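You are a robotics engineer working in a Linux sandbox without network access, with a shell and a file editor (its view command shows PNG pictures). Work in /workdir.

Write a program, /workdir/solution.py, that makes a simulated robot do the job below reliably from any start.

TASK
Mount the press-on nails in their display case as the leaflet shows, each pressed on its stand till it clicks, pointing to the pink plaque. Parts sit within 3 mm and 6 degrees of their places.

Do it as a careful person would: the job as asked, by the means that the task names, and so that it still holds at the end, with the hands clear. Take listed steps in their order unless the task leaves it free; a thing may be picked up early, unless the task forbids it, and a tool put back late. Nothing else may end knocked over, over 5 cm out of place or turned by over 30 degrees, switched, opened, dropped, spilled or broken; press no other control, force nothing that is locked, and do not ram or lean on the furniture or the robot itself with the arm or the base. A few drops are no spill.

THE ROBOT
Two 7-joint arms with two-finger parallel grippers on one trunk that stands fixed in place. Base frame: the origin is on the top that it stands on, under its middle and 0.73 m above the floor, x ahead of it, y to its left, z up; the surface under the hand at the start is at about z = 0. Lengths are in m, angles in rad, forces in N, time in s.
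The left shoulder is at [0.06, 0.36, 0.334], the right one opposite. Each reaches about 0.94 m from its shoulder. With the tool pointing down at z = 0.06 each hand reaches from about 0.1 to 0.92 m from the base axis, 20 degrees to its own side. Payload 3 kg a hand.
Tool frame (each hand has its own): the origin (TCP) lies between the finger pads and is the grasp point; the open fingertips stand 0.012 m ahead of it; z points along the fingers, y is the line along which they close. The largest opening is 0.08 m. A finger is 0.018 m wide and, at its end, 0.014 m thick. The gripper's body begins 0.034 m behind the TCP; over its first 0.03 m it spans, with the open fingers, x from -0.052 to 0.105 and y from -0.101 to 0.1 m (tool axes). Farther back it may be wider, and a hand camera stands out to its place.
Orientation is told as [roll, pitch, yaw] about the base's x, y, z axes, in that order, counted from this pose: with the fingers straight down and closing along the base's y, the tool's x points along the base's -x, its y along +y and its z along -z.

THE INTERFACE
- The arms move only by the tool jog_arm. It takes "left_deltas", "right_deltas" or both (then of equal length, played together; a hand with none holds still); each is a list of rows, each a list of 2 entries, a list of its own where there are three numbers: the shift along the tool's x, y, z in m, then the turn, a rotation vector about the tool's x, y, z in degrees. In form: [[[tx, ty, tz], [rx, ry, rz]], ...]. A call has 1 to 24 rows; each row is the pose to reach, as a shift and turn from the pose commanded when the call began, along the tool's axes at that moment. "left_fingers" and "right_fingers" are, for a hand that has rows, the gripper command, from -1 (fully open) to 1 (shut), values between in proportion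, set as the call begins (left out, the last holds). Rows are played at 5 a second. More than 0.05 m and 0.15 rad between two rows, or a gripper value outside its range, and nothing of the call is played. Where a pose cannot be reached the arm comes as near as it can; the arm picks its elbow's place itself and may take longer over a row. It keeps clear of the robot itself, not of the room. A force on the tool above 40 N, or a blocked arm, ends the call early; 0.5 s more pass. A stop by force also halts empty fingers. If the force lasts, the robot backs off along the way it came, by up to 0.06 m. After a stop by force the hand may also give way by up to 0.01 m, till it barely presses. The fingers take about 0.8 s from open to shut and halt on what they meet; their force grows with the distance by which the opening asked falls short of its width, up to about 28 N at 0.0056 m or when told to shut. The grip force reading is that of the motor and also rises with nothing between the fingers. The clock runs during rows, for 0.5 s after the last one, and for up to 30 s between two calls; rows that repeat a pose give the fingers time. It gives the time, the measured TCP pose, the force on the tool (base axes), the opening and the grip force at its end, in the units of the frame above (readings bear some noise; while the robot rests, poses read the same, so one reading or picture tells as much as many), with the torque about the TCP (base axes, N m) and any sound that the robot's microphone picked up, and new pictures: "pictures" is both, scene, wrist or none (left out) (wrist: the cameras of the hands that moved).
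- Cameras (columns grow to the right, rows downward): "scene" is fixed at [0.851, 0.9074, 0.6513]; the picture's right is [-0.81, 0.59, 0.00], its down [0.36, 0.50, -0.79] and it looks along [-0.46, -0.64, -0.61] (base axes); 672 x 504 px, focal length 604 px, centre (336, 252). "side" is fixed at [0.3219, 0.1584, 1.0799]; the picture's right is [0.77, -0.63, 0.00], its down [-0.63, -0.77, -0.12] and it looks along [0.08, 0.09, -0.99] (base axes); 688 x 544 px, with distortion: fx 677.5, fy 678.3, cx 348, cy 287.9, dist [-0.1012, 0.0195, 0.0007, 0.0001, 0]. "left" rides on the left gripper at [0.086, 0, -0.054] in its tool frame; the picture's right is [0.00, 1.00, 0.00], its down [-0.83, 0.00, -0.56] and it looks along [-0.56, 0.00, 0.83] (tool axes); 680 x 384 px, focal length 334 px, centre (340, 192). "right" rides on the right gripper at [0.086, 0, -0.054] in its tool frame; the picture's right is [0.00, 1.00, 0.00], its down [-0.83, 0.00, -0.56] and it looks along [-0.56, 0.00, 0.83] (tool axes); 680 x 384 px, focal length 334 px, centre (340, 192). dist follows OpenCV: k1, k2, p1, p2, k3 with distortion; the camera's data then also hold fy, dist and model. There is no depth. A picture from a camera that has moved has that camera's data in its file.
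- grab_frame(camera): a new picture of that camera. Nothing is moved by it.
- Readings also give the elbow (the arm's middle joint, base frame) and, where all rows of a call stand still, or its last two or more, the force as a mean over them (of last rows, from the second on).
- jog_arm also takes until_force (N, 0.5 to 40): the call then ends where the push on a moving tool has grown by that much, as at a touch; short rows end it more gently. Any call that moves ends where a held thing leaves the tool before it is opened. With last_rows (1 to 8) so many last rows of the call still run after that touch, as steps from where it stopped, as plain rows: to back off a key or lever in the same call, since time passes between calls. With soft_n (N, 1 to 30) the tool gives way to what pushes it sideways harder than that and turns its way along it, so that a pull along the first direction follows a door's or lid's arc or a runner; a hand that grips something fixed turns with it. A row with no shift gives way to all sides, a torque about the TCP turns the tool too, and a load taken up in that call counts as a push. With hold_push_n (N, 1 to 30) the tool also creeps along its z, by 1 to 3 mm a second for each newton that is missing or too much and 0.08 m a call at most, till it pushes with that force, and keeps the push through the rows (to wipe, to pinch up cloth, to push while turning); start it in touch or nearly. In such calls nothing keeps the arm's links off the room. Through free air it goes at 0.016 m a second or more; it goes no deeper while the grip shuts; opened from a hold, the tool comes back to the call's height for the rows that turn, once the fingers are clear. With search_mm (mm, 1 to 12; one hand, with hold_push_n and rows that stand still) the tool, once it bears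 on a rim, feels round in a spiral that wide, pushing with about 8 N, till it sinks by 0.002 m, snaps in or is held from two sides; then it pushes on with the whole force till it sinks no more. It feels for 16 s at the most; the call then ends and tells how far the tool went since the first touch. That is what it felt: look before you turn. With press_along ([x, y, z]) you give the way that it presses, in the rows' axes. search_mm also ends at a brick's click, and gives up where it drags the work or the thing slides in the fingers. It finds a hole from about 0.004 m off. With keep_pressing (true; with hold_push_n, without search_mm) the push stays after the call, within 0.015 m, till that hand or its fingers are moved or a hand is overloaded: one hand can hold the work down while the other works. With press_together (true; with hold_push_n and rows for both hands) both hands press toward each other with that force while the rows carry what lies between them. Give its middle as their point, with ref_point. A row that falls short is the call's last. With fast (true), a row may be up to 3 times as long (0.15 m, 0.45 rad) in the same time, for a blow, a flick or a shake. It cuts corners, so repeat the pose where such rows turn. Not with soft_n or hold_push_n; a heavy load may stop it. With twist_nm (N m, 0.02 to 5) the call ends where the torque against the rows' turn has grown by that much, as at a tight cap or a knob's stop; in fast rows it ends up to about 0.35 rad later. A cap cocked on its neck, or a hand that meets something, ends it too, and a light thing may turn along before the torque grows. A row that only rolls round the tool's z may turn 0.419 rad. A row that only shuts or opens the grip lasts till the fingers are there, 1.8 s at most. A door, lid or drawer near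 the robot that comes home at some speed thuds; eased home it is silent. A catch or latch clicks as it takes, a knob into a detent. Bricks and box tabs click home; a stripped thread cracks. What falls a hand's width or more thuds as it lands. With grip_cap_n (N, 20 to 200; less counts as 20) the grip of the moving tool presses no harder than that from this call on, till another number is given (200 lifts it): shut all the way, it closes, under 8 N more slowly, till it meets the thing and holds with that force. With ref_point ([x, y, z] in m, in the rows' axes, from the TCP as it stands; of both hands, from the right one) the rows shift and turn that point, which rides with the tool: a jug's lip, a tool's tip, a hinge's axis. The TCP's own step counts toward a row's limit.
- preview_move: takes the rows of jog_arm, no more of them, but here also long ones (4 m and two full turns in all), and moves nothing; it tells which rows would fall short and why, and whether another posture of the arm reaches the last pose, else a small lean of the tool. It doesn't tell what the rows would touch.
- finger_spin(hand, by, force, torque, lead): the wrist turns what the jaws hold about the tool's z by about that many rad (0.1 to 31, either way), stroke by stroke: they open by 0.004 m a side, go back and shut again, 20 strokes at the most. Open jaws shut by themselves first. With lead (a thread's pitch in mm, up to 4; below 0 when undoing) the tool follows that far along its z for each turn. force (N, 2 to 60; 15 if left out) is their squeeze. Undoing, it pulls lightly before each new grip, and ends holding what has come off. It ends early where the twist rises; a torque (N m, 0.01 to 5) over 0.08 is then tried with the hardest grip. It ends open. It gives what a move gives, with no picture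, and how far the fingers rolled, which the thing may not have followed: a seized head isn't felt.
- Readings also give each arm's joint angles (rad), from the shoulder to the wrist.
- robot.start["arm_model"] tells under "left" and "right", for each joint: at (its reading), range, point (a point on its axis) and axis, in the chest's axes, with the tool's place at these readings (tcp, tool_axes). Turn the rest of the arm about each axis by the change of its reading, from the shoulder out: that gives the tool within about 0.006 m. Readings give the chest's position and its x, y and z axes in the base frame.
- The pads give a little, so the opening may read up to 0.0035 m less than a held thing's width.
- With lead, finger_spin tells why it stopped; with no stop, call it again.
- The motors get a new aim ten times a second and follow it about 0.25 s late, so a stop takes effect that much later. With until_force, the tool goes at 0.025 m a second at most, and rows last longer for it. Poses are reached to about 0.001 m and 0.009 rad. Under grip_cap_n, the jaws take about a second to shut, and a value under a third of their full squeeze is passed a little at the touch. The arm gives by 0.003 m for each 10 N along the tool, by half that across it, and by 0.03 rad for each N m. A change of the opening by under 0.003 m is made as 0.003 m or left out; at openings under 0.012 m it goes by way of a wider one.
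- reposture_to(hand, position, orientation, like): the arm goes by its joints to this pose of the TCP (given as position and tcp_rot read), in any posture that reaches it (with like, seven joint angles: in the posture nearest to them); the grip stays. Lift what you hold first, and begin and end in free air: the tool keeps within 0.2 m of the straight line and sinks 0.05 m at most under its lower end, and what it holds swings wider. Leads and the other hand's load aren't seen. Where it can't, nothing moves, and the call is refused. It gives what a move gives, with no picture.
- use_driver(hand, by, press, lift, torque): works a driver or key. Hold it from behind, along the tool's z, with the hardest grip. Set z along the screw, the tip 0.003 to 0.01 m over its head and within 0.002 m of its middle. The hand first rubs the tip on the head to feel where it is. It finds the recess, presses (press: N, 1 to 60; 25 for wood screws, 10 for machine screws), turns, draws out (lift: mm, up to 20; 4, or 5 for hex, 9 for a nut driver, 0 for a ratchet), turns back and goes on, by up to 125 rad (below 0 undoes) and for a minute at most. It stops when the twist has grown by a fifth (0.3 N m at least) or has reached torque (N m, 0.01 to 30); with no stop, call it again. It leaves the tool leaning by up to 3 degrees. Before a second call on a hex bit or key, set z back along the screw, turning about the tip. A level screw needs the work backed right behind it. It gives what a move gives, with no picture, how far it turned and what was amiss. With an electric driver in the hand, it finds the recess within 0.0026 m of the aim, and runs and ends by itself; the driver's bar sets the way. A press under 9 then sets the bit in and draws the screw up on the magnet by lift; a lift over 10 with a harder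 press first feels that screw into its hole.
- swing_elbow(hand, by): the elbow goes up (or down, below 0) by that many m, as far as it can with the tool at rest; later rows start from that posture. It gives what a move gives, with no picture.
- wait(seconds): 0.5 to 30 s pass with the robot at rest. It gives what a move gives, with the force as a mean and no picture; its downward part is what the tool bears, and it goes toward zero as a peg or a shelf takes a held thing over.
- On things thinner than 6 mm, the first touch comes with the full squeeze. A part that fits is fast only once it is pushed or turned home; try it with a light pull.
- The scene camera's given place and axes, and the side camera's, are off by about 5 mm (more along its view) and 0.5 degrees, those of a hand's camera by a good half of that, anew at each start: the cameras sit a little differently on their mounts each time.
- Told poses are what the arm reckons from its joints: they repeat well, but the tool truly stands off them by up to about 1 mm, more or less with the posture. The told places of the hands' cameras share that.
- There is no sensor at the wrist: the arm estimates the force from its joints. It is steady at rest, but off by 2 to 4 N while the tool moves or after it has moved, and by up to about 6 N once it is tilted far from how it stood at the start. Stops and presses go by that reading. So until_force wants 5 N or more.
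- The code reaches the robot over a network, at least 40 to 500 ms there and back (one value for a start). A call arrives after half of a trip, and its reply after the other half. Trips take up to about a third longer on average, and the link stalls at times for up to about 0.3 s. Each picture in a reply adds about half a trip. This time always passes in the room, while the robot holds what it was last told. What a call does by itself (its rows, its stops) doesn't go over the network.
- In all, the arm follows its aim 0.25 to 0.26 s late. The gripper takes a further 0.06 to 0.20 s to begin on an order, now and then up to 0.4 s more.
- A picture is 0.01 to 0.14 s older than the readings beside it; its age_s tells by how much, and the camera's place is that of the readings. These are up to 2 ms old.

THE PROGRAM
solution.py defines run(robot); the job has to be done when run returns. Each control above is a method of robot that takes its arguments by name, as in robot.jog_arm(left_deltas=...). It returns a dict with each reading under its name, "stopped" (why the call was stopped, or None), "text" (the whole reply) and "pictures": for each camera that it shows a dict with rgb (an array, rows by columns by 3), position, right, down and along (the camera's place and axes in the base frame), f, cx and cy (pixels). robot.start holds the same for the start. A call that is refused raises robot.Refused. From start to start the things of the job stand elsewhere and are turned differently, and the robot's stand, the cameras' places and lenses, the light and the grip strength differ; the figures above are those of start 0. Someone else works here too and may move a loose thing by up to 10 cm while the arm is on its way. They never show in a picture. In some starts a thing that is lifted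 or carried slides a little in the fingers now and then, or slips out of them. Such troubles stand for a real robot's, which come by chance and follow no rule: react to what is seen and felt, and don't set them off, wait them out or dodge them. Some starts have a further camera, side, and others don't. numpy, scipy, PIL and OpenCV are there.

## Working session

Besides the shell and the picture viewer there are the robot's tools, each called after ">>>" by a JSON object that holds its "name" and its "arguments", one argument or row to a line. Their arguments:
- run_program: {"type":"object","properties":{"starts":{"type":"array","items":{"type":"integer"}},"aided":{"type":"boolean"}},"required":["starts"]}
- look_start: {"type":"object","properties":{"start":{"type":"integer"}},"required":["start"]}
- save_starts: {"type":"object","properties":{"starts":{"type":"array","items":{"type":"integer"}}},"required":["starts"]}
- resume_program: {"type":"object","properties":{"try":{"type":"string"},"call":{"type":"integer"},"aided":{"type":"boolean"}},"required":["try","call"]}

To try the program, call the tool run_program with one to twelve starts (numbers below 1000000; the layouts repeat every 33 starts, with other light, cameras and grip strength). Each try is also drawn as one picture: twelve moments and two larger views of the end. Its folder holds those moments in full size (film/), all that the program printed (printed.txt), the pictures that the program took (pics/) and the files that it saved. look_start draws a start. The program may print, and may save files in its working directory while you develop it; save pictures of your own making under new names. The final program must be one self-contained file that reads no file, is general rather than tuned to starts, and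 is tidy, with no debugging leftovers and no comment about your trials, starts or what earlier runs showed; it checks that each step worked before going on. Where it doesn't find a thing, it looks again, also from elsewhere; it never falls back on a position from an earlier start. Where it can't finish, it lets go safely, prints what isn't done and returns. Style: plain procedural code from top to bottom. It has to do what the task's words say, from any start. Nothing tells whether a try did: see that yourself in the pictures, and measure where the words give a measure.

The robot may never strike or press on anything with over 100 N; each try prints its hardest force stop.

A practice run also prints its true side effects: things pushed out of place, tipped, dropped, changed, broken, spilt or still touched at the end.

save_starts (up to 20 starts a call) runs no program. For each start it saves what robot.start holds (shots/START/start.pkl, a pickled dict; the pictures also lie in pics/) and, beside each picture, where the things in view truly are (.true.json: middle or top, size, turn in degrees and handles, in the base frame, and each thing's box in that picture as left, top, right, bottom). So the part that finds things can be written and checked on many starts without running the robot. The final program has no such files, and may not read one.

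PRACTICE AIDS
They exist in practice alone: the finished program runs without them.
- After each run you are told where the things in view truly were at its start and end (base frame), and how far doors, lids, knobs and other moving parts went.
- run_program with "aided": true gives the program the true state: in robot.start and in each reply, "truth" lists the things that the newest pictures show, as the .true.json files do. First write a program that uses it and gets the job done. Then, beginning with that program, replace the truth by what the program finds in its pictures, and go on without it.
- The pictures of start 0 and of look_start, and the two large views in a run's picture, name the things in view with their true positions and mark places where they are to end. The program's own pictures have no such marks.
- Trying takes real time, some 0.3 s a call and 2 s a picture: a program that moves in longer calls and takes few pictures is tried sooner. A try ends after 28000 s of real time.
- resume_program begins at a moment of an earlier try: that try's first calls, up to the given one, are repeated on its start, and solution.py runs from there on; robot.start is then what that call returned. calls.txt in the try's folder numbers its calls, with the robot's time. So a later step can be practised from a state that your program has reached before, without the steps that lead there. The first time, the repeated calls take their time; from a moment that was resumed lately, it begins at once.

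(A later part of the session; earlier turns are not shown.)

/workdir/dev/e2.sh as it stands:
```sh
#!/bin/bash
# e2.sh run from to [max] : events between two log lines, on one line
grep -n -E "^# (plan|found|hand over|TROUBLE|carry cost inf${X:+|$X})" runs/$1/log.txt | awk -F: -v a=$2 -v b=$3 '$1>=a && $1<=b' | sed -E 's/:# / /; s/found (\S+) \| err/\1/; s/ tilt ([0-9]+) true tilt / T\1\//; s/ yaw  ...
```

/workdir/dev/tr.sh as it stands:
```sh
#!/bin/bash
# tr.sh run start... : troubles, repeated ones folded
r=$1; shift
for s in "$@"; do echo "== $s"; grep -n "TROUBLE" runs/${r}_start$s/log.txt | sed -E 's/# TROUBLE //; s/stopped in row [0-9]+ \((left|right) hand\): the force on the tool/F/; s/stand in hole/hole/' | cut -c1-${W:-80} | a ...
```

>>> {"name": "run_program", "arguments": {
  "starts": [1030,1032,1033,1034,1035,1038,1041,1045,1047,1050,1053,1055],
  "aided": true
}}

```text
start 1030: the program ran to its end; ended at 1406 s after 815 calls; force stops 0; side effects: none; picture: runs/067_start1030/film.png
truly, at the start (base frame, m): nail display base middle [0.325, 0.171, 0.011], turned -135.0 degrees; nail stand middle [0.449, 0.081, 0.023], turned 114.0 degrees; nail stand middle [0.273, 0.378, 0.023], turned 35.0 degrees; nail stand middle [0.311, 0.024, 0.023], turned 9.0 degrees; nail stand middle [0.248, 0.221, 0.023], turned 1.0 degrees; nail stand middle [0.238, 0.325, 0.023], turned -152.0 degrees; clear cover middle [0.486, 0.208, 0.034], turned -137.0 degrees; red nail tip middle [0.223, -0.046, 0.03], turned -124.0 degrees; blue nail tip middle [0.114, -0.047, 0.03], turned -124.0 degrees; white nail tip middle [0.162, 0.017, 0.03], turned 56.0 degrees; purple nail tip middle [0.201, -0.085, 0.03], turned 56.0 degrees; green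 nail tip middle [0.136, -0.014, 0.031], turned -124.0 degrees; leaflet middle [0.627, -0.019, 0.133], turned -134.0 degrees
truly, at the end (base frame, m): nail display base middle [0.326, 0.171, 0.011], turned -135.0 degrees; nail stand middle [0.326, 0.171, 0.037], turned 39.0 degrees; nail stand middle [0.272, 0.117, 0.037], turned -38.0 degrees; nail stand middle [0.353, 0.198, 0.037], turned 5.0 degrees; nail stand middle [0.38, 0.225, 0.037], turned -47.0 degrees; nail stand middle [0.299, 0.144, 0.037], turned 134.0 degrees; clear cover middle [0.486, 0.208, 0.034], turned -137.0 degrees; red nail tip middle [0.378, 0.226, 0.058], turned -134.0 degrees; blue nail tip middle [0.351, 0.199, 0.058], turned -134.0 degrees; white nail tip middle [0.325, 0.172, 0.058], turned -135.0 degrees; purple nail tip middle [0.297, 0.145, 0.058], turned -132.0 degrees; green nail tip middle [0.27, 0.119, 0.058], turned -134.0 degrees; nail drying block middle [0.18, -0.082, 0.016], turned -101.0 degrees; leaflet middle [0.627, -0.019, 0.133], turned -134.0 degrees
calls 815 pics 190 real 1393 cpu 85

start 1032: the program ran to its end; ended at 1287 s after 627 calls; force stops 1, the hardest at 40 N; side effects: none; picture: runs/067_start1032/film.png
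truly, at the start (base frame, m): nail display base middle [0.325, -0.249, 0.011], turned -44.0 degrees; nail stand middle [0.233, -0.089, 0.023], turned 157.0 degrees; nail stand middle [0.079, -0.046, 0.023], turned -63.0 degrees; nail stand middle [0.293, -0.423, 0.023], turned -162.0 degrees; nail stand middle [0.384, -0.191, 0.023], turned 81.0 degrees; nail stand middle [0.352, -0.106, 0.023], turned 143.0 degrees; clear cover middle [0.153, -0.266, 0.034], turned -56.0 degrees; red nail tip middle [0.504, -0.326, 0.03], turned -43.0 degrees; blue nail tip middle [0.487, -0.434, 0.03], turned -43.0 degrees; white nail tip middle [0.431, -0.377, 0.03], turned 137.0 degrees; purple nail tip middle [0.538, -0.353, 0.03], turned 137.0 degrees; green nail tip middle [0.458, -0.407, 0.031], turned -43.0 degrees; leaflet middle [0.65, -0.076, 0.133], turned -44.0 degrees; nail drying block middle [0.494, -0.369, 0.016], turned -43.0 degrees; nail polish bottle middle [1.036, -0.301, 0.037], turned -59.0 degrees
truly, at the end (base frame, m): nail display base middle [0.324, -0.249, 0.011], turned -44.0 degrees; nail stand middle [0.542, -0.122, 0.01], turned 79.0 degrees; nail stand middle [0.379, -0.301, 0.037], turned -1.0 degrees; nail stand middle [0.351, -0.275, 0.037], turned 170.0 degrees; nail stand middle [0.297, -0.223, 0.037], turned -98.0 degrees; nail stand middle [0.324, -0.249, 0.037], turned -170.0 degrees; clear cover middle [0.153, -0.266, 0.034], turned -56.0 degrees; red nail tip middle [0.556, -0.137, 0.009], turned -23.0 degrees; blue nail tip middle [0.354, 0.057, 0.003], turned -132.0 degrees; white nail tip middle [0.431, -0.377, 0.03], turned 137.0 degrees; purple nail tip middle [0.538, -0.353, 0.03], turned 137.0 degrees; green nail tip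 middle [0.458, -0.407, 0.031], turned -43.0 degrees; nail drying block middle [0.494, -0.369, 0.016], turned -43.0 degrees; nail polish bottle middle [0.371, 0.414, 0.037], turned -41.0 degrees; nail polish bottle middle [0.265, 0.47, 0.037], turned -37.0 degrees; leaflet middle [0.651, -0.076, 0.133], turned -44.0 degrees
Not done: stand in hole 1, red nail, blue nail, white nail, purple nail, green nail
calls 627 pics 205 real 1569 cpu 362

start 1033: the program ran to its end; ended at 1848 s after 981 calls; force stops 0; side effects: none; picture: runs/067_start1033/film.png
truly, at the start (base frame, m): nail display base middle [0.335, 0.227, 0.011], turned -142.0 degrees; nail stand middle [0.38, 0.43, 0.023], turned -101.0 degrees; nail stand middle [0.422, 0.347, 0.023], turned 30.0 degrees; nail stand middle [0.538, 0.453, 0.023], turned 38.0 degrees; nail stand middle [0.589, 0.326, 0.023], turned -153.0 degrees; nail stand middle [0.484, 0.084, 0.023], turned -94.0 degrees; clear cover middle [0.63, 0.277, 0.034], turned -132.0 degrees; red nail tip middle [0.301, -0.035, 0.03], turned -120.0 degrees; blue nail tip middle [0.192, -0.043, 0.03], turned -120.0 degrees; white nail tip middle [0.236, 0.024, 0.03], turned 60.0 degrees; purple nail tip middle [0.282, -0.075, 0.03], turned 60.0 degrees; green nail tip middle [0.212, -0.009, 0.031], turned -120.0 degrees; leaflet middle [0.591, -0.036, 0.133], turned -144.0 degrees
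truly, at the end (base frame, m): nail display base middle [0.335, 0.228, 0.011], turned -142.0 degrees; nail stand middle [0.334, 0.228, 0.037], turned -105.0 degrees; nail stand middle [0.395, 0.274, 0.037], turned 34.0 degrees; nail stand middle [0.275, 0.181, 0.037], turned -89.0 degrees; nail stand middle [0.304, 0.205, 0.037], turned 1.0 degrees; nail stand middle [0.365, 0.251, 0.037], turned -46.0 degrees; clear cover middle [0.63, 0.277, 0.034], turned -132.0 degrees; red nail tip middle [0.394, 0.275, 0.058], turned -142.0 degrees; blue nail tip middle [0.364, 0.252, 0.058], turned -143.0 degrees; white nail tip middle [0.333, 0.229, 0.058], turned -143.0 degrees; purple nail tip middle [0.303, 0.206, 0.058], turned -142.0 degrees; green nail tip middle [0.214, -0.007, 0.013], turned 122.0 degrees; nail drying block middle [0.275, -0.012, 0.016], turned -118.0 degrees; nail polish bottle middle [0.265, -0.47, 0.037], turned -149.0 degrees; leaflet middle [0.591, -0.036, 0.133], turned -144.0 degrees; nail polish bottle middle [0.209, -0.576, 0.037], turned -128.0 degrees
@skipped green
calls 981 pics 255 real 1725 cpu 123

start 1034: the program ran to its end; ended at 1574 s after 851 calls; force stops 0; side effects: nail purple is still touched; picture: runs/067_start1034/film.png
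truly, at the start (base frame, m): nail display base middle [0.232, -0.148, 0.011], turned -77.0 degrees; nail stand middle [0.293, -0.415, 0.023], turned -27.0 degrees; nail stand middle [0.331, 0.018, 0.023], turned 30.0 degrees; nail stand middle [0.439, -0.096, 0.023], turned 106.0 degrees; nail stand middle [0.379, -0.309, 0.023], turned 164.0 degrees; nail stand middle [0.388, -0.24, 0.023], turned 121.0 degrees; clear cover middle [0.552, -0.237, 0.034], turned -43.0 degrees; red nail tip middle [0.46, -0.396, 0.03], turned -61.0 degrees; blue nail tip middle [0.412, -0.494, 0.03], turned -61.0 degrees; white nail tip middle [0.376, -0.423, 0.03], turned 119.0 degrees; purple nail tip middle [0.485, -0.432, 0.03], turned 119.0 degrees; green nail tip middle [0.393, -0.459, 0.031], turned -61.0 degrees; leaflet middle [0.652, -0.049, 0.133], turned -40.0 degrees; nail drying block middle [0.438, -0.434, 0.016], turned -61.0 degrees
truly, at the end (base frame, m): nail display base middle [0.26, -0.12, 0.011], turned -64.0 degrees; nail stand middle [0.293, -0.189, 0.037], turned -134.0 degrees; nail stand middle [0.228, -0.051, 0.037], turned -110.0 degrees; nail stand middle [0.244, -0.086, 0.037], turned 114.0 degrees; nail stand middle [0.277, -0.154, 0.037], turned -171.0 degrees; nail stand middle [0.261, -0.12, 0.037], turned 27.0 degrees; clear cover middle [0.552, -0.237, 0.034], turned -43.0 degrees; red nail tip middle [0.226, -0.052, 0.058], turned -64.0 degrees; blue nail tip middle [0.242, -0.087, 0.058], turned -64.0 degrees; white nail tip middle [0.259, -0.121, 0.058], turned -62.0 degrees; purple nail tip middle [0.321, 0.317, 0.321], turned 137.0 degrees; green nail tip middle [0.398, -0.474, 0.013], turned 116.0 degrees; nail polish bottle middle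 [0.371, 0.414, 0.037], turned -41.0 degrees; nail polish bottle middle [0.265, 0.47, 0.037], turned -37.0 degrees; skin lotion bottle middle [0.208, 0.576, 0.07], turned -59.0 degrees; leaflet middle [0.652, -0.049, 0.133], turned -40.0 degrees
Not done: purple nail, green nail
calls 851 pics 235 real 1745 cpu 195

start 1035: the program ran to its end; ended at 1017 s after 538 calls; force stops 0; side effects: none; picture: runs/067_start1035/film.png
truly, at the start (base frame, m): nail display base middle [0.398, 0.62, 0.011], turned 175.0 degrees; nail stand middle [0.219, 0.361, 0.023], turned 152.0 degrees; nail stand middle [0.226, 0.427, 0.023], turned 16.0 degrees; nail stand middle [0.508, 0.242, 0.023], turned 175.0 degrees; nail stand middle [0.344, 0.448, 0.023], turned -110.0 degrees; nail stand middle [0.454, 0.081, 0.023], turned 54.0 degrees; clear cover middle [0.348, 0.243, 0.034], turned -107.0 degrees; red nail tip middle [0.304, 0.031, 0.03], turned -136.0 degrees; blue nail tip middle [0.197, 0.052, 0.03], turned -136.0 degrees; white nail tip middle [0.257, 0.105, 0.03], turned 44.0 degrees; purple nail tip middle [0.275, -0.002, 0.03], turned 44.0 degrees; green nail tip middle [0.225, 0.08, 0.031], turned -136.0 degrees; leaflet middle [0.576, -0.017, 0.133], turned -127.0 degrees; nail drying block middle [0.262, 0.043, 0.016], turned -136.0 degrees
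truly, at the end (base frame, m): nail display base middle [0.398, 0.62, 0.011], turned 175.0 degrees; nail stand middle [0.322, 0.627, 0.037], turned -125.0 degrees; nail stand middle [0.359, 0.623, 0.037], turned 117.0 degrees; nail stand middle [0.474, 0.614, 0.037], turned 35.0 degrees; nail stand middle [0.398, 0.62, 0.037], turned 4.0 degrees; nail stand middle [0.435, 0.616, 0.037], turned -55.0 degrees; clear cover middle [0.348, 0.243, 0.034], turned -107.0 degrees; red nail tip middle [0.474, 0.615, 0.058], turned 174.0 degrees; blue nail tip middle [0.435, 0.618, 0.058], turned 172.0 degrees; white nail tip middle [0.398, 0.622, 0.058], turned 172.0 degrees; purple nail tip middle [0.36, 0.625, 0.058], turned 176.0 degrees; green nail tip middle [0.322, 0.628, 0.058], turned 175.0 degrees; nail polish bottle middle [0.265, -0.4, 0.037], turned -149.0 degrees; nail polish bottle middle [0.209, -0.506, 0.037], turned -128.0 degrees
calls 538 pics 137 real 1042 cpu 67

start 1038: the program ran to its end; ended at 1958 s after 1053 calls; force stops 1, the hardest at 40 N; side effects: nail white is still touched; picture: runs/067_start1038/film.png
truly, at the start (base frame, m): nail display base middle [0.365, -0.272, 0.011], turned 24.0 degrees; nail stand middle [0.202, -0.326, 0.023], turned -154.0 degrees; nail stand middle [0.205, -0.083, 0.023], turned -158.0 degrees; nail stand middle [0.512, -0.201, 0.023], turned -75.0 degrees; nail stand middle [0.153, -0.167, 0.023], turned -20.0 degrees; nail stand middle [0.124, -0.237, 0.023], turned -74.0 degrees; clear cover middle [0.304, -0.118, 0.034], turned 56.0 degrees; red nail tip middle [0.575, -0.303, 0.03], turned -35.0 degrees; blue nail tip middle [0.574, -0.413, 0.03], turned -35.0 degrees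; white nail tip middle [0.511, -0.364, 0.03], turned 145.0 degrees; purple nail tip middle [0.613, -0.326, 0.03], turned 145.0 degrees; green nail tip middle [0.542, -0.39, 0.031], turned -35.0 degrees; leaflet middle [0.579, 0.036, 0.133], turned -36.0 degrees; nail drying block middle [0.571, -0.347, 0.016], turned -35.0 degrees
truly, at the end (base frame, m): nail display base middle [0.396, -0.247, 0.011], turned 45.0 degrees; nail stand middle [0.424, -0.22, 0.037], turned -139.0 degrees; nail stand middle [0.325, 0.32, 0.318], turned -140.0 degrees; nail stand middle [0.343, -0.301, 0.037], turned 92.0 degrees; nail stand middle [0.369, -0.274, 0.037], turned -3.0 degrees; nail stand middle [0.45, -0.193, 0.037], turned -119.0 degrees; clear cover middle [0.409, -0.509, 0.034], turned -33.0 degrees; red nail tip middle [0.344, -0.302, 0.058], turned 46.0 degrees; blue nail tip middle [0.371, -0.275, 0.058], turned 44.0 degrees; white nail tip middle [0.324, 0.318, 0.339], turned -9.0 degrees; purple nail tip middle [0.299, -0.001, 0.003], turned -103.0 degrees; green nail tip middle [0.542, -0.39, 0.031], turned -35.0 degrees; nail polish bottle middle [0.265, 0.47, 0.037], turned -37.0 degrees; skin lotion bottle middle [0.208, 0.576, 0.07], turned -59.0 degrees
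Not done: stand in hole 3, white nail, purple nail, green nail
calls 1053 pics 302 real 1947 cpu 191

start 1041: the program ran to its end; ended at 1765 s after 960 calls; force stops 0; side effects: nail white is still touched; picture: runs/067_start1041/film.png
truly, at the start (base frame, m): nail display base middle [0.253, -0.256, 0.011], turned 134.0 degrees; nail stand middle [0.414, -0.22, 0.023], turned -145.0 degrees; nail stand middle [0.331, -0.213, 0.023], turned -21.0 degrees; nail stand middle [0.218, -0.401, 0.023], turned 120.0 degrees; nail stand middle [0.027, -0.183, 0.023], turned 121.0 degrees; nail stand middle [0.2, -0.05, 0.023], turned -9.0 degrees; clear cover middle [0.538, -0.205, 0.034], turned -36.0 degrees; red nail tip middle [0.485, -0.333, 0.03], turned -55.0 degrees; blue nail tip middle [0.447, -0.436, 0.03], turned -55.0 degrees; white nail tip middle [0.404, -0.368, 0.03], turned 125.0 degrees; purple nail tip middle [0.513, -0.367, 0.03], turned 125.0 degrees; green nail tip middle [0.424, -0.403, 0.031], turned -55.0 degrees; leaflet middle [0.585, -0.008, 0.133], turned -47.0 degrees; nail drying block middle [0.466, -0.373, 0.016], turned -55.0 degrees
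truly, at the end (base frame, m): nail display base middle [0.2, -0.132, 0.011], turned 122.0 degrees; nail stand middle [0.324, 0.321, 0.318], turned -1.0 degrees; nail stand middle [0.239, -0.197, 0.037], turned 87.0 degrees; nail stand middle [0.16, -0.067, 0.037], turned -163.0 degrees; nail stand middle [0.179, -0.099, 0.037], turned -12.0 degrees; nail stand middle [0.22, -0.164, 0.037], turned -92.0 degrees; clear cover middle [0.538, -0.205, 0.034], turned -36.0 degrees; red nail tip middle [0.241, -0.196, 0.058], turned 119.0 degrees; blue nail tip middle [0.221, -0.163, 0.058], turned 120.0 degrees; white nail tip middle [0.324, 0.323, 0.338], turned 175.0 degrees; purple nail tip middle [0.3, -0.058, 0.003], turned 155.0 degrees; green nail tip middle [0.424, -0.403, 0.031], turned -55.0 degrees; nail polish bottle middle [0.371, 0.414, 0.037], turned -41.0 degrees; nail polish bottle middle [0.265, 0.47, 0.037], turned -37.0 degrees; skin lotion bottle middle [0.208, 0.576, 0.07], turned -59.0 degrees
Not done: stand in hole 3, white nail, purple nail, green nail
calls 960 pics 269 real 1865 cpu 191

start 1045: the program ran to its end; ended at 1964 s after 945 calls; force stops 1, the hardest at 40 N; side effects: none; picture: runs/067_start1045/film.png
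truly, at the start (base frame, m): nail display base middle [0.283, -0.225, 0.011], turned 139.0 degrees; nail stand middle [0.128, -0.172, 0.023], turned -17.0 degrees; nail stand middle [0.273, -0.362, 0.023], turned -130.0 degrees; nail stand middle [0.461, -0.381, 0.023], turned 53.0 degrees; nail stand middle [0.03, -0.142, 0.023], turned -7.0 degrees; nail stand middle [0.223, -0.047, 0.023], turned -143.0 degrees; clear cover middle [0.385, -0.078, 0.034], turned -167.0 degrees; red nail tip middle [0.577, -0.267, 0.03], turned -42.0 degrees; blue nail tip middle [0.563, -0.376, 0.03], turned -42.0 degrees; white nail tip middle [0.506, -0.32, 0.03], turned 138.0 degrees; purple nail tip middle [0.612, -0.294, 0.03], turned 138.0 degrees; green nail tip middle [0.533, -0.349, 0.031], turned -42.0 degrees; leaflet middle [0.617, 0.026, 0.133], turned -44.0 degrees; nail drying block middle [0.568, -0.31, 0.016], turned -42.0 degrees
truly, at the end (base frame, m): nail display base middle [0.296, -0.224, 0.011], turned 139.0 degrees; nail stand middle [0.325, -0.25, 0.037], turned -100.0 degrees; nail stand middle [0.239, -0.175, 0.037], turned 10.0 degrees; nail stand middle [0.353, -0.275, 0.037], turned 117.0 degrees; nail stand middle [0.267, -0.2, 0.037], turned 164.0 degrees; nail stand middle [0.296, -0.225, 0.037], turned -12.0 degrees; clear cover middle [0.325, -0.028, 0.034], turned -77.0 degrees; red nail tip middle [0.354, -0.274, 0.058], turned 137.0 degrees; blue nail tip middle [0.326, -0.249, 0.058], turned 141.0 degrees; white nail tip middle [0.297, -0.223, 0.058], turned 138.0 degrees; purple nail tip middle [0.269, -0.198, 0.058], turned 139.0 degrees; green nail tip middle [0.24, -0.174, 0.058], turned 141.0 degrees; nail polish bottle middle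 [0.371, 0.414, 0.037], turned -41.0 degrees; nail polish bottle middle [0.265, 0.47, 0.037], turned -37.0 degrees; skin lotion bottle middle [0.209, 0.576, 0.07], turned -59.0 degrees; nail drying block middle [0.568, -0.31, 0.016], turned -42.0 degrees
calls 945 pics 218 real 1932 cpu 157

start 1047: the program ran to its end; ended at 2436 s after 1225 calls; force stops 1, the hardest at 40 N; side effects: none; picture: runs/067_start1047/film.png
truly, at the start (base frame, m): nail display base middle [0.359, 0.228, 0.011], turned -125.0 degrees; nail stand middle [0.373, 0.504, 0.023], turned 95.0 degrees; nail stand middle [0.531, 0.46, 0.023], turned 62.0 degrees; nail stand middle [0.243, 0.263, 0.023], turned -2.0 degrees; nail stand middle [0.449, 0.465, 0.023], turned -140.0 degrees; nail stand middle [0.487, 0.361, 0.023], turned -150.0 degrees; clear cover middle [0.552, 0.242, 0.034], turned 35.0 degrees; red nail tip middle [0.235, 0.037, 0.03], turned -147.0 degrees; blue nail tip middle [0.134, 0.079, 0.03], turned -147.0 degrees; white nail tip middle [0.203, 0.119, 0.03], turned 33.0 degrees; purple nail tip middle [0.2, 0.01, 0.03], turned 33.0 degrees; green nail tip middle [0.167, 0.1, 0.031], turned -147.0 degrees; leaflet middle [0.593, 0.022, 0.133], turned -130.0 degrees
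truly, at the end (base frame, m): nail display base middle [0.363, 0.23, 0.011], turned -124.0 degrees; nail stand middle [0.341, 0.198, 0.037], turned 0.0 degrees; nail stand middle [0.32, 0.167, 0.037], turned -92.0 degrees; nail stand middle [0.384, 0.261, 0.037], turned 63.0 degrees; nail stand middle [0.362, 0.229, 0.037], turned 176.0 degrees; nail stand middle [0.406, 0.292, 0.037], turned -108.0 degrees; clear cover middle [0.58, 0.397, 0.034], turned 35.0 degrees; red nail tip middle [0.404, 0.293, 0.058], turned -124.0 degrees; blue nail tip middle [0.383, 0.262, 0.058], turned -125.0 degrees; white nail tip middle [0.362, 0.231, 0.058], turned -164.0 degrees; purple nail tip middle [0.494, 0.197, 0.003], turned 31.0 degrees; green nail tip middle [0.216, 0.131, 0.028], turned -156.0 degrees; nail drying block middle [0.227, 0.081, 0.016], turned -165.0 degrees; leaflet middle [0.593, 0.022, 0.133], turned -130.0 degrees; nail polish bottle middle [0.301, -0.435, 0.037], turned -149.0 degrees; nail polish bottle middle [0.244, -0.541, 0.037], turned -128.0 degrees
@skipped white
@skipped purple
@skipped green
calls 1225 pics 312 real 2248 cpu 211

start 1050: the program ran to its end; ended at 1848 s after 972 calls; force stops 0; side effects: none; picture: runs/067_start1050/film.png
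truly, at the start (base frame, m): nail display base middle [0.298, 0.289, 0.011], turned -155.0 degrees; nail stand middle [0.371, 0.608, 0.023], turned -14.0 degrees; nail stand middle [0.611, 0.53, 0.023], turned 4.0 degrees; nail stand middle [0.48, 0.631, 0.023], turned 170.0 degrees; nail stand middle [0.464, 0.396, 0.023], turned -124.0 degrees; nail stand middle [0.46, 0.57, 0.023], turned 53.0 degrees; clear cover middle [0.465, 0.226, 0.034], turned 76.0 degrees; red nail tip middle [0.234, 0.089, 0.03], turned -121.0 degrees; blue nail tip middle [0.125, 0.082, 0.03], turned -121.0 degrees; white nail tip middle [0.169, 0.149, 0.03], turned 59.0 degrees; purple nail tip middle [0.214, 0.049, 0.03], turned 59.0 degrees; green nail tip middle [0.145, 0.116, 0.031], turned -121.0 degrees; leaflet middle [0.606, -0.018, 0.133], turned -133.0 degrees
truly, at the end (base frame, m): nail display base middle [0.325, 0.263, 0.011], turned -145.0 degrees; nail stand middle [0.325, 0.263, 0.037], turned -113.0 degrees; nail stand middle [0.295, 0.24, 0.037], turned -139.0 degrees; nail stand middle [0.263, 0.219, 0.037], turned 89.0 degrees; nail stand middle [0.387, 0.307, 0.037], turned 166.0 degrees; nail stand middle [0.356, 0.284, 0.037], turned -66.0 degrees; clear cover middle [0.609, 0.368, 0.034], turned 75.0 degrees; red nail tip middle [0.386, 0.308, 0.058], turned -140.0 degrees; blue nail tip middle [0.355, 0.286, 0.058], turned -143.0 degrees; white nail tip middle [0.324, 0.265, 0.058], turned -144.0 degrees; purple nail tip middle [0.294, 0.242, 0.058], turned -145.0 degrees; green nail tip middle [0.262, 0.22, 0.058], turned -143.0 degrees; nail drying block middle [0.19, 0.09, 0.016], turned -121.0 degrees; leaflet middle [0.606, -0.018, 0.133], turned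 -133.0 degrees
calls 972 pics 243 real 1874 cpu 177

start 1053: the program ran to its end; ended at 2119 s after 1074 calls; force stops 0; side effects: none; picture: runs/067_start1053/film.png
truly, at the start (base frame, m): nail display base middle [0.312, 0.002, 0.011], turned -77.0 degrees; nail stand middle [0.299, -0.174, 0.023], turned 78.0 degrees; nail stand middle [0.226, -0.154, 0.023], turned 4.0 degrees; nail stand middle [0.123, -0.154, 0.023], turned -104.0 degrees; nail stand middle [0.104, 0.0, 0.023], turned -84.0 degrees; nail stand middle [0.167, -0.225, 0.023], turned 169.0 degrees; clear cover middle [0.496, -0.188, 0.034], turned 137.0 degrees; red nail tip middle [0.51, -0.344, 0.03], turned -50.0 degrees; blue nail tip middle [0.481, -0.449, 0.03], turned -50.0 degrees; white nail tip middle [0.432, -0.386, 0.03], turned 130.0 degrees; purple nail tip middle [0.541, -0.375, 0.03], turned 130.0 degrees; green nail tip middle [0.455, -0.418, 0.031], turned -50.0 degrees; nail drying block middle [0.495, -0.385, 0.016], turned -50.0 degrees; leaflet middle [0.688, -0.016, 0.133], turned -50.0 degrees
truly, at the end (base frame, m): nail display base middle [0.312, 0.002, 0.011], turned -77.0 degrees; nail stand middle [0.303, 0.039, 0.037], turned -137.0 degrees; nail stand middle [0.295, 0.076, 0.037], turned 100.0 degrees; nail stand middle [0.311, 0.002, 0.037], turned -76.0 degrees; nail stand middle [0.328, -0.072, 0.037], turned -111.0 degrees; nail stand middle [0.32, -0.035, 0.037], turned 28.0 degrees; clear cover middle [0.497, -0.14, 0.034], turned -163.0 degrees; red nail tip middle [0.293, 0.076, 0.058], turned -77.0 degrees; blue nail tip middle [0.301, 0.039, 0.058], turned -77.0 degrees; white nail tip middle [0.305, 0.018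, 0.024], turned 109.0 degrees; purple nail tip middle [0.318, -0.035, 0.058], turned -78.0 degrees; green nail tip middle [0.327, -0.072, 0.058], turned -77.0 degrees; nail polish bottle middle [0.371, 0.414, 0.037], turned -41.0 degrees; nail polish bottle middle [0.265, 0.47, 0.037], turned -37.0 degrees; leaflet middle [0.688, -0.016, 0.133], turned -50.0 degrees; skin lotion bottle middle [0.208, 0.576, 0.07], turned -59.0 degrees
@skipped white
calls 1074 pics 276 real 1915 cpu 129

start 1055: the program ran to its end; ended at 1918 s after 964 calls; force stops 0; side effects: none; picture: runs/067_start1055/film.png
truly, at the start (base frame, m): nail display base middle [0.349, 0.226, 0.011], turned 41.0 degrees; nail stand middle [0.489, 0.343, 0.023], turned -16.0 degrees; nail stand middle [0.247, 0.304, 0.023], turned -47.0 degrees; nail stand middle [0.379, 0.403, 0.023], turned 137.0 degrees; nail stand middle [0.353, 0.335, 0.023], turned -42.0 degrees; nail stand middle [0.456, 0.218, 0.023], turned -38.0 degrees; clear cover middle [0.482, 0.078, 0.034], turned 27.0 degrees; red nail tip middle [0.269, -0.055, 0.03], turned -148.0 degrees; blue nail tip middle [0.17, -0.011, 0.03], turned -148.0 degrees; white nail tip middle [0.239, 0.028, 0.03], turned 32.0 degrees; purple nail tip middle [0.234, -0.081, 0.03], turned 32.0 degrees; green nail tip middle [0.204, 0.01, 0.031], turned -148.0 degrees; leaflet middle [0.635, -0.033, 0.133], turned -136.0 degrees
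truly, at the end (base frame, m): nail display base middle [0.349, 0.226, 0.011], turned 41.0 degrees; nail stand middle [0.378, 0.251, 0.037], turned 43.0 degrees; nail stand middle [0.35, 0.226, 0.037], turned 21.0 degrees; nail stand middle [0.407, 0.277, 0.037], turned 164.0 degrees; nail stand middle [0.292, 0.176, 0.037], turned -6.0 degrees; nail stand middle [0.321, 0.202, 0.037], turned 123.0 degrees; clear cover middle [0.482, 0.078, 0.034], turned 27.0 degrees; red nail tip middle [0.294, 0.175, 0.058], turned 42.0 degrees; blue nail tip middle [0.322, 0.201, 0.058], turned 44.0 degrees; white nail tip middle [0.351, 0.225, 0.058], turned 41.0 degrees; purple nail tip middle [0.38, 0.25, 0.058], turned 41.0 degrees; green nail tip middle [0.408, 0.275, 0.058], turned 39.0 degrees; leaflet middle [0.635, -0.033, 0.133], turned -136.0 degrees; nail drying block middle [0.213, -0.049, 0.016], turned -144.0 degrees
@skipped green
calls 964 pics 243 real 1780 cpu 109
```

```bash
cd /workdir; W=70 M=2200 dev/tr.sh 067 1034 1038 1041 1032 | head -60
```

```text
== 1034
338:red nail the red slipped out (test) | 389:red nail the red doesn't go in | 393:red nail the red slipped out of the fingers | 497:blue nail the blue slipped out (test) | 623:blue nail the blue doesn't go in x2 | 745:blue nail the blue isn't in its place | 813:white nail the white slipped out (test) | 1079:purple nail the purple slipped out (test) | 1123:purple nail the fingers didn't get the purple | 1272:purple nail the purple isn't where it was | 1302:purple nail can't find the purple x2 | 1385:purple nail the purple is out of reach | 1434:purple nail can't find the purple | 1471:purple nail the purple is out of reach 
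== 1038
347:red nail the red slipped out (test) | 471:blue nail the blue slipped out (test) | 512:blue nail the blue isn't where it was x4 | 783:white nail the white slipped out (test) | 940:white nail the fingers didn't get the white | 1181:purple nail the purple slipped out (test) | 1217:purple nail the fingers didn't get the purple x2 | 1282:purple nail the red isn't in its place | 1347:purple nail the fingers didn't get the purple | 1420:purple nail the white isn't in its place | 1451:white nail the stand 0 isn't in its place | 1551:hole 3 the stand 0 slipped out of the fingers | 1583:hole 3 can't find the stand 0 | 1665:hole 3 the stand 0 isn't in its place | 1714:hole 3 can't find the stand 0  x3
== 1041
91:hole 1 the base isn't where it was | 367:red nail the red slipped out (test) | 421:red nail the red doesn't go in | 539:blue nail the blue slipped out of the fingers | 587:blue nail the blue slipped out (test) | 663:blue nail the left hand fell short: F changed by as much as was as x2 | 809:white nail the white slipped out (test) | 861:white nail the fingers didn't get the white | 895:white nail the left hand fell short: out of reach x2 | 1105:purple nail the purple slipped out (test) | 1131:purple nail the white isn't in its place x2 | 1293:white nail can't find the white | 1325:white nail the stand 4 isn't in its place | 1455:hole 3 the stand 4 isn't in its place | 1484:hole 3 can't find the stand 4  x4
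== 1032
311:hole 5 the stand 1 doesn't go in | 367:red nail the left hand fell short: out of reach | 391:red nail the red slipped out (test) | 505:blue nail the blue slipped out (test) | 562:blue nail the red isn't in its place x2 | 708:red nail the stand 2 isn't in its place | 815:hole 1 the stand 2 is out of reach x3 | 910:hole 1 can't find the stand 2 | 931:hole 1 the stand 2 is out of reach  x13
```

```bash
cd /workdir; dev/e2.sh 067_start1034 1079 1290 70; echo; dev/e2.sh 067_start1041 1085 1300 70
```

```text
1079  purple slipped out (test);1088 purple -1 0 0 y-172 T180/180;1095 purple -1 0 0 y-170 T180/180;1108 purple R 4 -0.00;1123  fingers didn't get the purple;1132 rack -0 0 -5 y-180 T0/0;1139 purple -1 0 0 y-171 T180/180;1152 shoves purple R 2 -0.00;1171 rack 0 0 -6 y-180 T0/0;1178 purple -2 0 0 y-168 T180/180;1190 purple R 0 -0.00;1217 HO;1254 purple 166 -737 -291 y-120 T0/1;1266 purple R 4 -0.15;1272  purple isn't where it was;1280 rack 0 -0 -5 y-180 T0/0;

1105  purple slipped out (test);1114 purple 0 0 -0 y175 T180/180;1131  white isn't in its place;1144 white L 1 -0.00;1181 shoves purple R 26 0.90;1200 purple 3 -0 -1 y5 T0/153;1212 purple L 2 -0.15;1222 purple L 6 -0.00;1254 purple -0 1 0 y175 T180/180;1271  white isn't in its place;1292 white -265 -302 -5 y145 T180/95;1293 TROUBLE white nail can't find the white;
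```

```bash
cd /workdir; cat dev/ln.sh; dev/ln.sh 067_start1034 1205 1256 | cut -c1-210 | head -60
```

```text
#!/bin/bash
# ln.sh run from to : compact log lines
sed -n "$2,$3p" runs/$1/log.txt | grep -v -E "^# (fits|guesses)${V:+|$V}" | sed -E "s/'(left|right)_//g; s/jog_arm/jog/; s/reposture_to/rep/; s/; the commanded pose.*//; s/, /,/g; s/'like': \[[^]]*\]//; s/'position': \[[^]]*\],//; s/ w ([0-9.]+) \[[^]]*\]/ w \1/; s/'?deltas': //; s/,\[[^]]*\]\]\)/)/; s/ -> [0-9.]+//; s/agreement //; s/true tilt/T/; s/ mm / /; s/ deg//; s/stopped in row [0-9]+ \([a-z ]*\): the force on the tool/F/; s/changed by as much as was asked//; s/'until_force'/uf/; s/ \[\]$//" | cut -c1-${W:-150}
666 jog r {(5,[[-0.0,-0.0,-0.078])} [0.5919,-0.4487,0.1039] [0.002,0.0,0.534] F [-1.5,0.3,1.3] w 0.0122
# meeting cost 2.7
667 jog l {(2,[[0.0,0.0,0.0]),fingers': -0.05} [0.3239,0.3198,0.3306] [-0.003,0.005,-0.752] F [-0.3,-1.6,0.6] w 0.0422
668 rep r {} [0.5863,-0.3428,0.1504] [0.344,0.077,0.122] F [-1.1,-0.5,0.6] w 0.0122
669 rep r {} [0.3962,-0.2936,0.1721] [-1.555,1.37,-3.129] F [-0.7,-0.9,1.5] w 0.0122
670 rep l {} [0.2217,-0.1892,0.3331] [-1.272,-0.358,-0.714] F [1.6,-2.2,2.7] w 0.0422
671 rep l {} [0.3961,-0.1852,0.1702] [-1.571,0.202,0.0] F [-0.2,-2.8,3.5] w 0.0422
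672 picture 159 right
# in hand purple 0.20 0.01 moved [-0.0 0.2 0.6 0.3 -0.0 0.4] | err 0.0 0.5 -1.2 yaw 90 tilt 90 T 90
# askew? 0.24 tilt 0.28 width change 0.00
673 jog l {(11,[[-0.0,0.0003,0.0902]),uf: 12} [0.3956,-0.276,0.1693] [-1.569,0.202,0.0] F [-0.2,-3.1,3.3] w 0.0422
674 jog l {(2,[[0.0,0.0,0.0]),fingers': 0.36} [0.3958,-0.276,0.1705] [-1.571,0.201,0.0] F [0.1,-3.0,4.0] w 0.0274
# hand over [-0.3 0.8 0.1 -0.2 -0.1 -0.0] 0.0274
675 jog r {(2,[[0.0,0.0,0.0]),fingers': 0.395} [0.3964,-0.2936,0.1717] [-1.581,1.365,3.129] F [-0.6,0.1,1.1] w 0.0243
676 jog r {(6,[[0.0,0.0,-0.09])} [0.3962,-0.3835,0.1724] [-1.579,1.365,3.131] F [1.3,-0.2,0.2] w 0.0243
# carry cost 0.0
677 rep r {} [0.1925,-0.8376,0.2898] [0.007,0.007,-0.503] F [-1.7,2.6,-0.8] w 0.0243
678 rep l {} [0.4056,-0.2503,0.1798] [0.025,-0.077,-2.829] F [-0.7,-1.2,0.9] w 0.0277
679 rep l {} [0.4101,-0.2833,0.1008] [-0.002,-0.002,-3.14] F [0.4,-1.5,0.5] w 0.0277
680 jog l {(4,[[-0.0,-0.0,0.04]),uf: 12} [0.4098,-0.2828,0.0605] [-0.004,-0.004,-3.138] F [0.1,-1.3,1.5] w 0.0277
681 jog l {(20,[[0.0,0.0,0.028]),uf: 6} [0.4097,-0.2827,0.0328] [-0.004,-0.004,-3.138] F [0.4,-2.4,1.8] w 0.0277
682 jog l {(22,[[0.0,0.0,0.03]),uf: 6} [0.41,-0.2835,0.0123] [-0.002,-0.004,-3.138] F [-0.4,-0.8,0.6] w 0.0277 ["F 
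683 jog l {(2,[[0.0,0.0,0.0]),fingers': 0.108} [0.4101,-0.2828,0.0124] [-0.002,-0.004,-3.138] F [-0.6,-1.1,1.1] w 0.0357
684 jog l {(6,[[-0.0001,-0.0,-0.02])} [0.4099,-0.2825,0.0319] [-0.004,-0.004,-3.138] F [0.7,-1.2,0.9] w 0.0357
685 jog l {(5,[[-0.0003,-0.0001,-0.07])} [0.4098,-0.2827,0.1018] [-0.002,-0.004,-3.138] F [0.2,-0.4,3.6] w 0.0357
686 jog l {(2,[[-0.0001,-0.0,-0.0177])} [0.4099,-0.283,0.1201] [-0.002,-0.004,-3.138] F [-1.7,-1.2,1.4] w 0.0357
687 jog r {(2,[[0.0,0.0,0.0]),fingers': -1.0} [0.1929,-0.8375,0.2895] [0.007,0.007,-0.503] F [-1.5,2.9,-0.5] w 0.0802
688 rep l {} [0.249,-0.1996,0.1157] [-0.23,-0.035,-3.068] F [-0.3,-0.8,1.8] w 0.0357
689 rep l {} [0.324,0.3202,0.331] [-0.003,0.005,-0.749] F [0.8,-1.6,1.6] w 0.0357
690 rep r {} [0.4868,-0.3445,0.2071] [0.0,0.587,-0.526] F [-1.7,0.8,1.6] w 0.0802
691 picture 160 right
692 rep r {} [0.4016,-0.2607,0.2075] [0.002,0.587,-0.526] F [-3.1,-0.6,0.9] w 0.0802
693 picture 161 right
694 rep r {} [0.431,-0.5695,0.348] [0.003,0.593,-1.569] F [1.2,0.6,0.8] w 0.0802
695 picture 162 right
696 rep r {} [0.6272,-0.3884,0.3473] [0.0,0.591,-1.049] F [-2.8,0.7,2.2] w 0.0802
697 picture 163 right
698 rep r {} [0.444,-0.1752,0.3471] [-0.002,0.59,-0.527] F [-3.1,0.3,2.1] w 0.0802
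699 picture 164 right
700 rep r {} [0.2509,0.0427,0.3471] [0.002,0.59,0.003] F [-3.6,0.4,0.6] w 0.0802
701 picture 165 right
702 rep r {} [0.0686,-0.1151,0.347] [0.005,0.586,0.529] F [-2.7,2.2,1.0] w 0.0802
703 picture 166 right
704 rep r {} [0.2721,-0.3326,0.3472] [0.002,0.593,0.0] F [-1.9,2.5,0.1] w 0.0802
705 picture 167 right
# found purple | err 166.3 -737.4 -291.8 yaw -120 tilt 0 T 1
706 rep r {} [0.3368,-0.1566,0.1974] [0.002,0.588,0.005] F [-1.7,1.7,0.4] w 0.0802
707 picture 168 right
```

```bash
cd /workdir; V='^[0-9]+ rep' dev/ln.sh 067_start1041 1106 1275 | grep -v ' rep ' | cut -c1-170 | head -130
```

```text
611 jog r {(3,[[0.01,0.0,-0.0319])} [0.1884,-0.1195,0.1201] [0.004,0.305,0.552] F [-1.0,0.8,0.1] w 0.0224
612 jog r {(2,[[0.0,0.0,0.0]),fingers': -1.0} [0.1885,-0.1195,0.12] [0.004,0.305,0.552] F [-1.0,0.8,0.3] w 0.0794
614 picture 145 right
616 picture 146 right
# found purple | err 0.9 0.1 -0.4 yaw 175 tilt 180 T 180
618 picture 147 right
620 picture 148 right
# confirm base 0.77 moved [0.2 -0.0 0.3 -0.0 -0.0 0.1] | err -0.8 -0.4 6.1 yaw -0 tilt 0 T 0
# placed red 0.70 [0.1 0.4 -0.0 0.0 0.0 -1.7] | err -0.3 -0.2 -0.6 yaw 3 tilt 0 T 0
# placed blue 0.71 [0.3 -0.2 0.0 -0.0 -0.0 -1.4] | err -0.2 -0.9 -0.5 yaw 2 tilt 0 T 0
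# placed white 0.55 [-0.5 -0.0 0.1 -0.0 0.0 4.1] | err -0.1 -0.5 -0.4 yaw -3 tilt 0 T 0
622 picture 149 right
624 picture 150 right
# confirm base 0.81 moved [0.4 -0.1 -0.5 0.0 0.0 -0.1] | err -0.9 -0.1 5.6 yaw -1 tilt 0 T 0
# placed white 0.45 [-0.3 0.0 0.0 0.0 -0.0 4.4] | err -0.2 -0.1 -0.9 yaw -4 tilt 0 T 0
# TROUBLE purple nail the white isn't in its place
626 picture 151 right
628 picture 152 right
# confirm base 0.80 moved [-0.1 0.1 -0.1 0.0 -0.0 0.1] | err -0.9 -0.2 5.5 yaw -0 tilt 0 T 0
# placed red 0.69 [-0.5 0.2 0.0 0.0 0.0 -1.5] | err -0.4 0.0 -1.2 yaw 3 tilt 0 T 0
# placed blue 0.80 [-0.1 -0.3 0.0 0.0 -0.0 -0.9] | err -0.3 -0.6 -1.1 yaw 2 tilt 0 T 0
# placed stand 4 0.34 [-0.8 -0.0 -0.0 0.0 0.0 0.0] | err -0.8 -0.2 0.1 yaw 0 tilt 0 T 0
# placed stand 3 0.84 [0.4 0.5 0.0 0.0 0.0 -0.0] | err 0.3 -0.8 0.2 yaw 0 tilt 0 T 0
# placed stand 2 0.84 [0.7 0.2 0.0 -0.1 -0.0 -0.0] | err -0.7 -0.5 0.4 yaw 0 tilt 0 T 0
# straighten white 1.6
# plan white left cost 1.6 lean -0.00
633 jog l {(2,[[0.0,0.0,0.0]),fingers': 0.397} [0.1993,-0.1334,0.1486] [0.0,0.004,-2.515] F [-0.3,0.9,2.5] w 0.0241
634 picture 153 left
# confirm white 0.43 moved [0.2 -0.3 0.1 0.0 0.0 -0.0] | err 0.3 -0.6 -0.2 yaw 1 tilt 0 T 0
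635 jog l {(5,[[0.0003,-0.0002,0.0699]),uf: 12} [0.1999,-0.1325,0.0784] [0.0,0.004,-2.515] F [0.6,1.6,2.7] w 0.0241
636 picture 154 left
# confirm white 0.48 moved [0.0 0.0 0.2 0.0 0.0 0.7] | err 0.3 -0.5 -0.0 yaw 1 tilt 0 T 0
637 jog l {(5,[[-0.0,-0.0,0.0198]),uf: 12} [0.1995,-0.1327,0.0588] [-0.002,-0.004,-2.506] F [0.7,1.0,1.4] w 0.0241
# before grip [0.1 0.1 -0.2 -0.1 0.2 0.1]
638 jog l {(2,[[0.0,0.0,0.0]),fingers': 0.772} [0.1995,-0.1326,0.0588] [-0.002,-0.004,-2.506] F [0.6,1.2,1.5] w 0.0133
# after grip [0.1 0.2 -0.2 -0.1 0.2 0.1] 0.0133 asked 0.0091 holds
639 jog l {(2,[[-0.0002,-0.0007,0.0]),uf: 15} [0.1994,-0.1327,0.0588] [-0.002,-0.004,-2.592] F [1.7,0.4,0.4] w 0.0133
640 jog l {(2,[[0.0,0.0,0.0]),fingers': 0.468} [0.1993,-0.1327,0.0587] [-0.002,-0.004,-2.592] F [1.8,0.3,0.3] w 0.0213
641 jog l {(5,[[-0.0,-0.0,-0.02])} [0.1991,-0.1322,0.0786] [-0.002,-0.004,-2.592] F [0.7,1.9,0.4] w 0.0213
642 jog l {(5,[[-0.0,-0.0,-0.07])} [0.1988,-0.1324,0.149] [-0.002,-0.004,-2.592] F [0.0,-0.4,0.4] w 0.0213
647 picture 155 right
649 picture 156 right
# confirm base 0.78 moved [-0.5 0.5 0.1 0.0 0.0 -0.0] | err -1.1 -0.8 5.7 yaw -0 tilt 0 T 0
# placed red 0.64 [-0.3 0.2 -0.0 0.0 -0.0 -1.4] | err -0.5 -0.7 -1.1 yaw 3 tilt 0 T 0
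# placed blue 0.83 [0.2 -0.2 0.0 0.0 -0.0 -0.4] | err -0.4 -1.3 -1.0 yaw 2 tilt 0 T 0
# placed white 0.61 [0.0 0.1 -0.0 0.0 -0.0 -2.0] | err -0.3 -0.9 -0.9 yaw 2 tilt 0 T 0
# placed stand 3 0.84 [0.7 0.5 0.0 -0.0 0.0 -0.0] | err 0.2 -1.5 0.3 yaw 0 tilt 0 T 0
# placed stand 2 0.84 [0.6 0.4 0.0 -0.0 0.0 0.0] | err -0.8 -1.2 0.5 yaw 0 tilt 0 T 0
# make way purple inf None
# make way purple 26.4 None
# plan shoves purple right cost 26.4 lean 0.90
651 jog r {(2,[[0.0,0.0,0.0]),fingers': -0.25} [0.2322,-0.1135,0.1261] [-0.002,0.901,0.547] F [-0.8,3.1,-0.7] w 0.0493
652 picture 157 right
# confirm purple 0.36 moved [-0.8 -0.8 -0.0 0.0 0.0 -4.2] | err -0.1 -0.5 -0.4 yaw 179 tilt 180 T 180
653 jog r {(2,[[0.0,0.0,0.0]),fingers': 0.45} [0.2322,-0.1135,0.1261] [-0.002,0.901,0.547] F [-0.8,3.0,-0.6] w 0.0213
654 jog r {(7,[[-0.0642,-0.0,0.051]),uf: 12} [0.2321,-0.1135,0.045] [-0.002,0.901,0.547] F [0.3,2.5,2.5] w 0.0213
655 jog r {(5,[[-0.0063,0.0,0.005]),uf: 6} [0.2322,-0.1138,0.0364] [-0.002,0.901,0.547] F [-1.4,1.9,-0.1] w 0.0213
656 jog r {(7,[[0.014,0.0,0.0176]),uf: 6} [0.2131,-0.1248,0.0366] [0.0,0.901,0.547] F [-0.8,2.1,0.1] w 0.0217
657 jog r {(6,[[0.0157,0.0,-0.0124])} [0.2129,-0.1249,0.0563] [-0.002,0.901,0.547] F [-1.4,1.3,-1.7] w 0.0213
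658 jog r {(5,[[0.0497,0.0,-0.0395])} [0.2133,-0.1252,0.12] [-0.002,0.901,0.547] F [-0.3,1.3,0.0] w 0.0213
659 jog r {(2,[[0.0,0.0,0.0]),fingers': -1.0} [0.2133,-0.1252,0.1199] [-0.002,0.901,0.547] F [-0.2,1.2,0.0] w 0.0801
661 picture 158 right
663 picture 159 right
# found purple | err 3.3 -0.3 -1.4 yaw 5 tilt 0 T 153
665 picture 160 right
667 picture 161 right
# confirm base 0.81 moved [0.4 -0.4 0.0 -0.0 -0.1 -0.0] | err -0.9 -0.3 5.7 yaw -0 tilt 0 T 0
# placed red 0.69 [-0.4 0.2 0.0 0.0 0.0 -1.6] | err -0.4 -0.2 -1.2 yaw 3 tilt 0 T 0
# placed blue 0.80 [0.0 -0.3 0.0 0.0 -0.0 -1.2] | err -0.2 -0.8 -1.0 yaw 2 tilt 0 T 0
# placed white 0.56 [-0.1 0.4 0.1 0.0 -0.0 -1.0] | err -0.1 0.6 -0.8 yaw 1 tilt 0 T 0
# placed stand 3 0.83 [0.4 0.7 -0.0 -0.0 0.0 0.0] | err 0.3 -0.9 0.4 yaw 0 tilt 0 T 0
# placed stand 2 0.83 [0.7 -0.1 0.0 -0.0 -0.0 0.0] | err -0.6 -0.6 0.6 yaw 0 tilt 0 T 0
# plan purple left cost 2.8 lean -0.15
672 jog l {(2,[[0.0,0.0,0.0]),fingers': -0.05} [0.1986,-0.1223,0.1254] [0.002,-0.148,-1.457] F [0.8,1.0,0.8] w 0.0423
673 picture 162 left
# confirm purple 0.37 moved [1.3 1.3 -0.0 2.1 -180.0 -0.0] | err 1.9 0.9 -1.4 yaw 7 tilt 180 T 153
# make way purple inf None
# plan purple left cost 6.9 lean -0.00
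675 jog l {(2,[[0.0,0.0,0.0]),fingers': 0.08} [0.1972,-0.119,0.1248] [0.0,0.002,1.709] F [0.5,0.0,0.9] w 0.0364
676 picture 163 left
# confirm purple hidden | err 1.9 0.9 -1.4 yaw 7 tilt 180 T 153
677 jog l {(5,[[0.0,-0.0,0.07]),uf: 12} [0.1969,-0.119,0.0543] [0.0,0.002,1.707] F [0.9,-0.4,1.7] w 0.0364
678 picture 164 left
# confirm purple hidden | err 1.9 0.9 -1.4 yaw 7 tilt 180 T 153
679 jog l {(6,[[0.0,0.0,0.02]),uf: 12} [0.1969,-0.1189,0.0345] [0.0,0.002,1.708] F [0.2,-0.1,1.2] w 0.0364
# before grip [0.2 -0.1 0.0 -0.0 -0.1 0.2]
680 jog l {(2,[[0.0,0.0,0.0]),fingers': 0.36} [0.197,-0.1188,0.0345] [0.0,0.002,1.708] F [0.2,-0.1,1.1] w 0.0276
# after grip [0.3 0.1 0.0 -0.0 -0.1 0.2] 0.0276 asked 0.0256 rough_holds
681 jog l {(4,[[0.0,0.0,-0.012])} [0.1966,-0.1188,0.0462] [0.0,0.002,1.708] F [1.1,0.7,0.2] w 0.0276
682 jog l {(5,[[-0.0,0.0,-0.078])} [0.1967,-0.1184,0.1242] [0.0,0.002,1.708] F [1.0,1.5,1.3] w 0.0276
# carry cost 0.0
684 jog l {(3,[[-0.0001,-0.0,0.04]),uf: 12} [0.2965,-0.0562,0.0648] [0.002,0.002,2.751] F [0.9,0.3,0.3] w 0.0276
685 jog l {(20,[[-0.0001,0.0,0.028]),uf: 6} [0.2968,-0.0566,0.0368] [0.002,0.002,2.751] F [-0.5,0.0,1.3] w 0.0276
686 jog l {(21,[[-0.0001,-0.0,0.03]),uf: 6} [0.2968,-0.0568,0.0126] [0.0,0.002,2.751] F [0.0,0.4,1.4] w 0.0276 ["F 
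687 jog l {(2,[[0.0,0.0,0.0]),fingers': 0.11} [0.2968,-0.0568,0.0126] [0.0,0.002,2.751] F [0.3,0.4,1.2] w 0.0357
688 jog l {(6,[[0.0,-0.0,-0.02])} [0.2967,-0.0567,0.0323] [0.0,0.002,2.751] F [0.5,1.0,0.1] w 0.0357
689 jog l {(5,[[0.0001,0.0,-0.07])} [0.2967,-0.0566,0.1026] [0.0,0.002,2.751] F [0.2,0.8,0.9] w 0.0357
690 jog l {(2,[[0.0,0.0,-0.0174])} [0.2965,-0.0561,0.1201] [0.0,0.002,2.751] F [0.7,0.3,1.5] w 0.0357
695 picture 165 right
697 picture 166 right
# found purple | err -0.8 1.0 0.0 yaw 175 tilt 180 T 180
699 picture 167 right
701 picture 168 right
# confirm base 0.72 moved [-0.0 0.0 -0.2 0.0 0.0 0.0] | err -0.9 -0.3 5.5 yaw -0 tilt 0 T 0
# placed red 0.70 [-0.4 0.3 0.0 0.0 0.0 -1.8] | err -0.3 -0.2 -1.4 yaw 3 tilt 0 T 0
# placed blue 0.80 [-0.0 -0.2 0.1 -0.0 -0.0 -1.1] | err -0.2 -0.8 -1.2 yaw 2 tilt 0 T 0
# placed white 0.02 [1.7 0.3 0.0 -0.0 -0.0 -2.3] | err -165.1 -22.4 49.0 yaw 144 tilt 0 T 95
703 picture 169 right
705 picture 170 right
# confirm base 0.64 moved [0.2 -0.3 0.1 -0.0 0.0 -0.1] | err -0.8 0.1 5.5 yaw -0 tilt 0 T 0
# placed white 0.03 [0.0 1.3 -0.0 0.0 -0.0 0.1] | err -165.0 -22.1 49.0 yaw 144 tilt 0 T 95
# TROUBLE purple nail the white isn't in its place
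707 picture 171 right
709 picture 172 right
```

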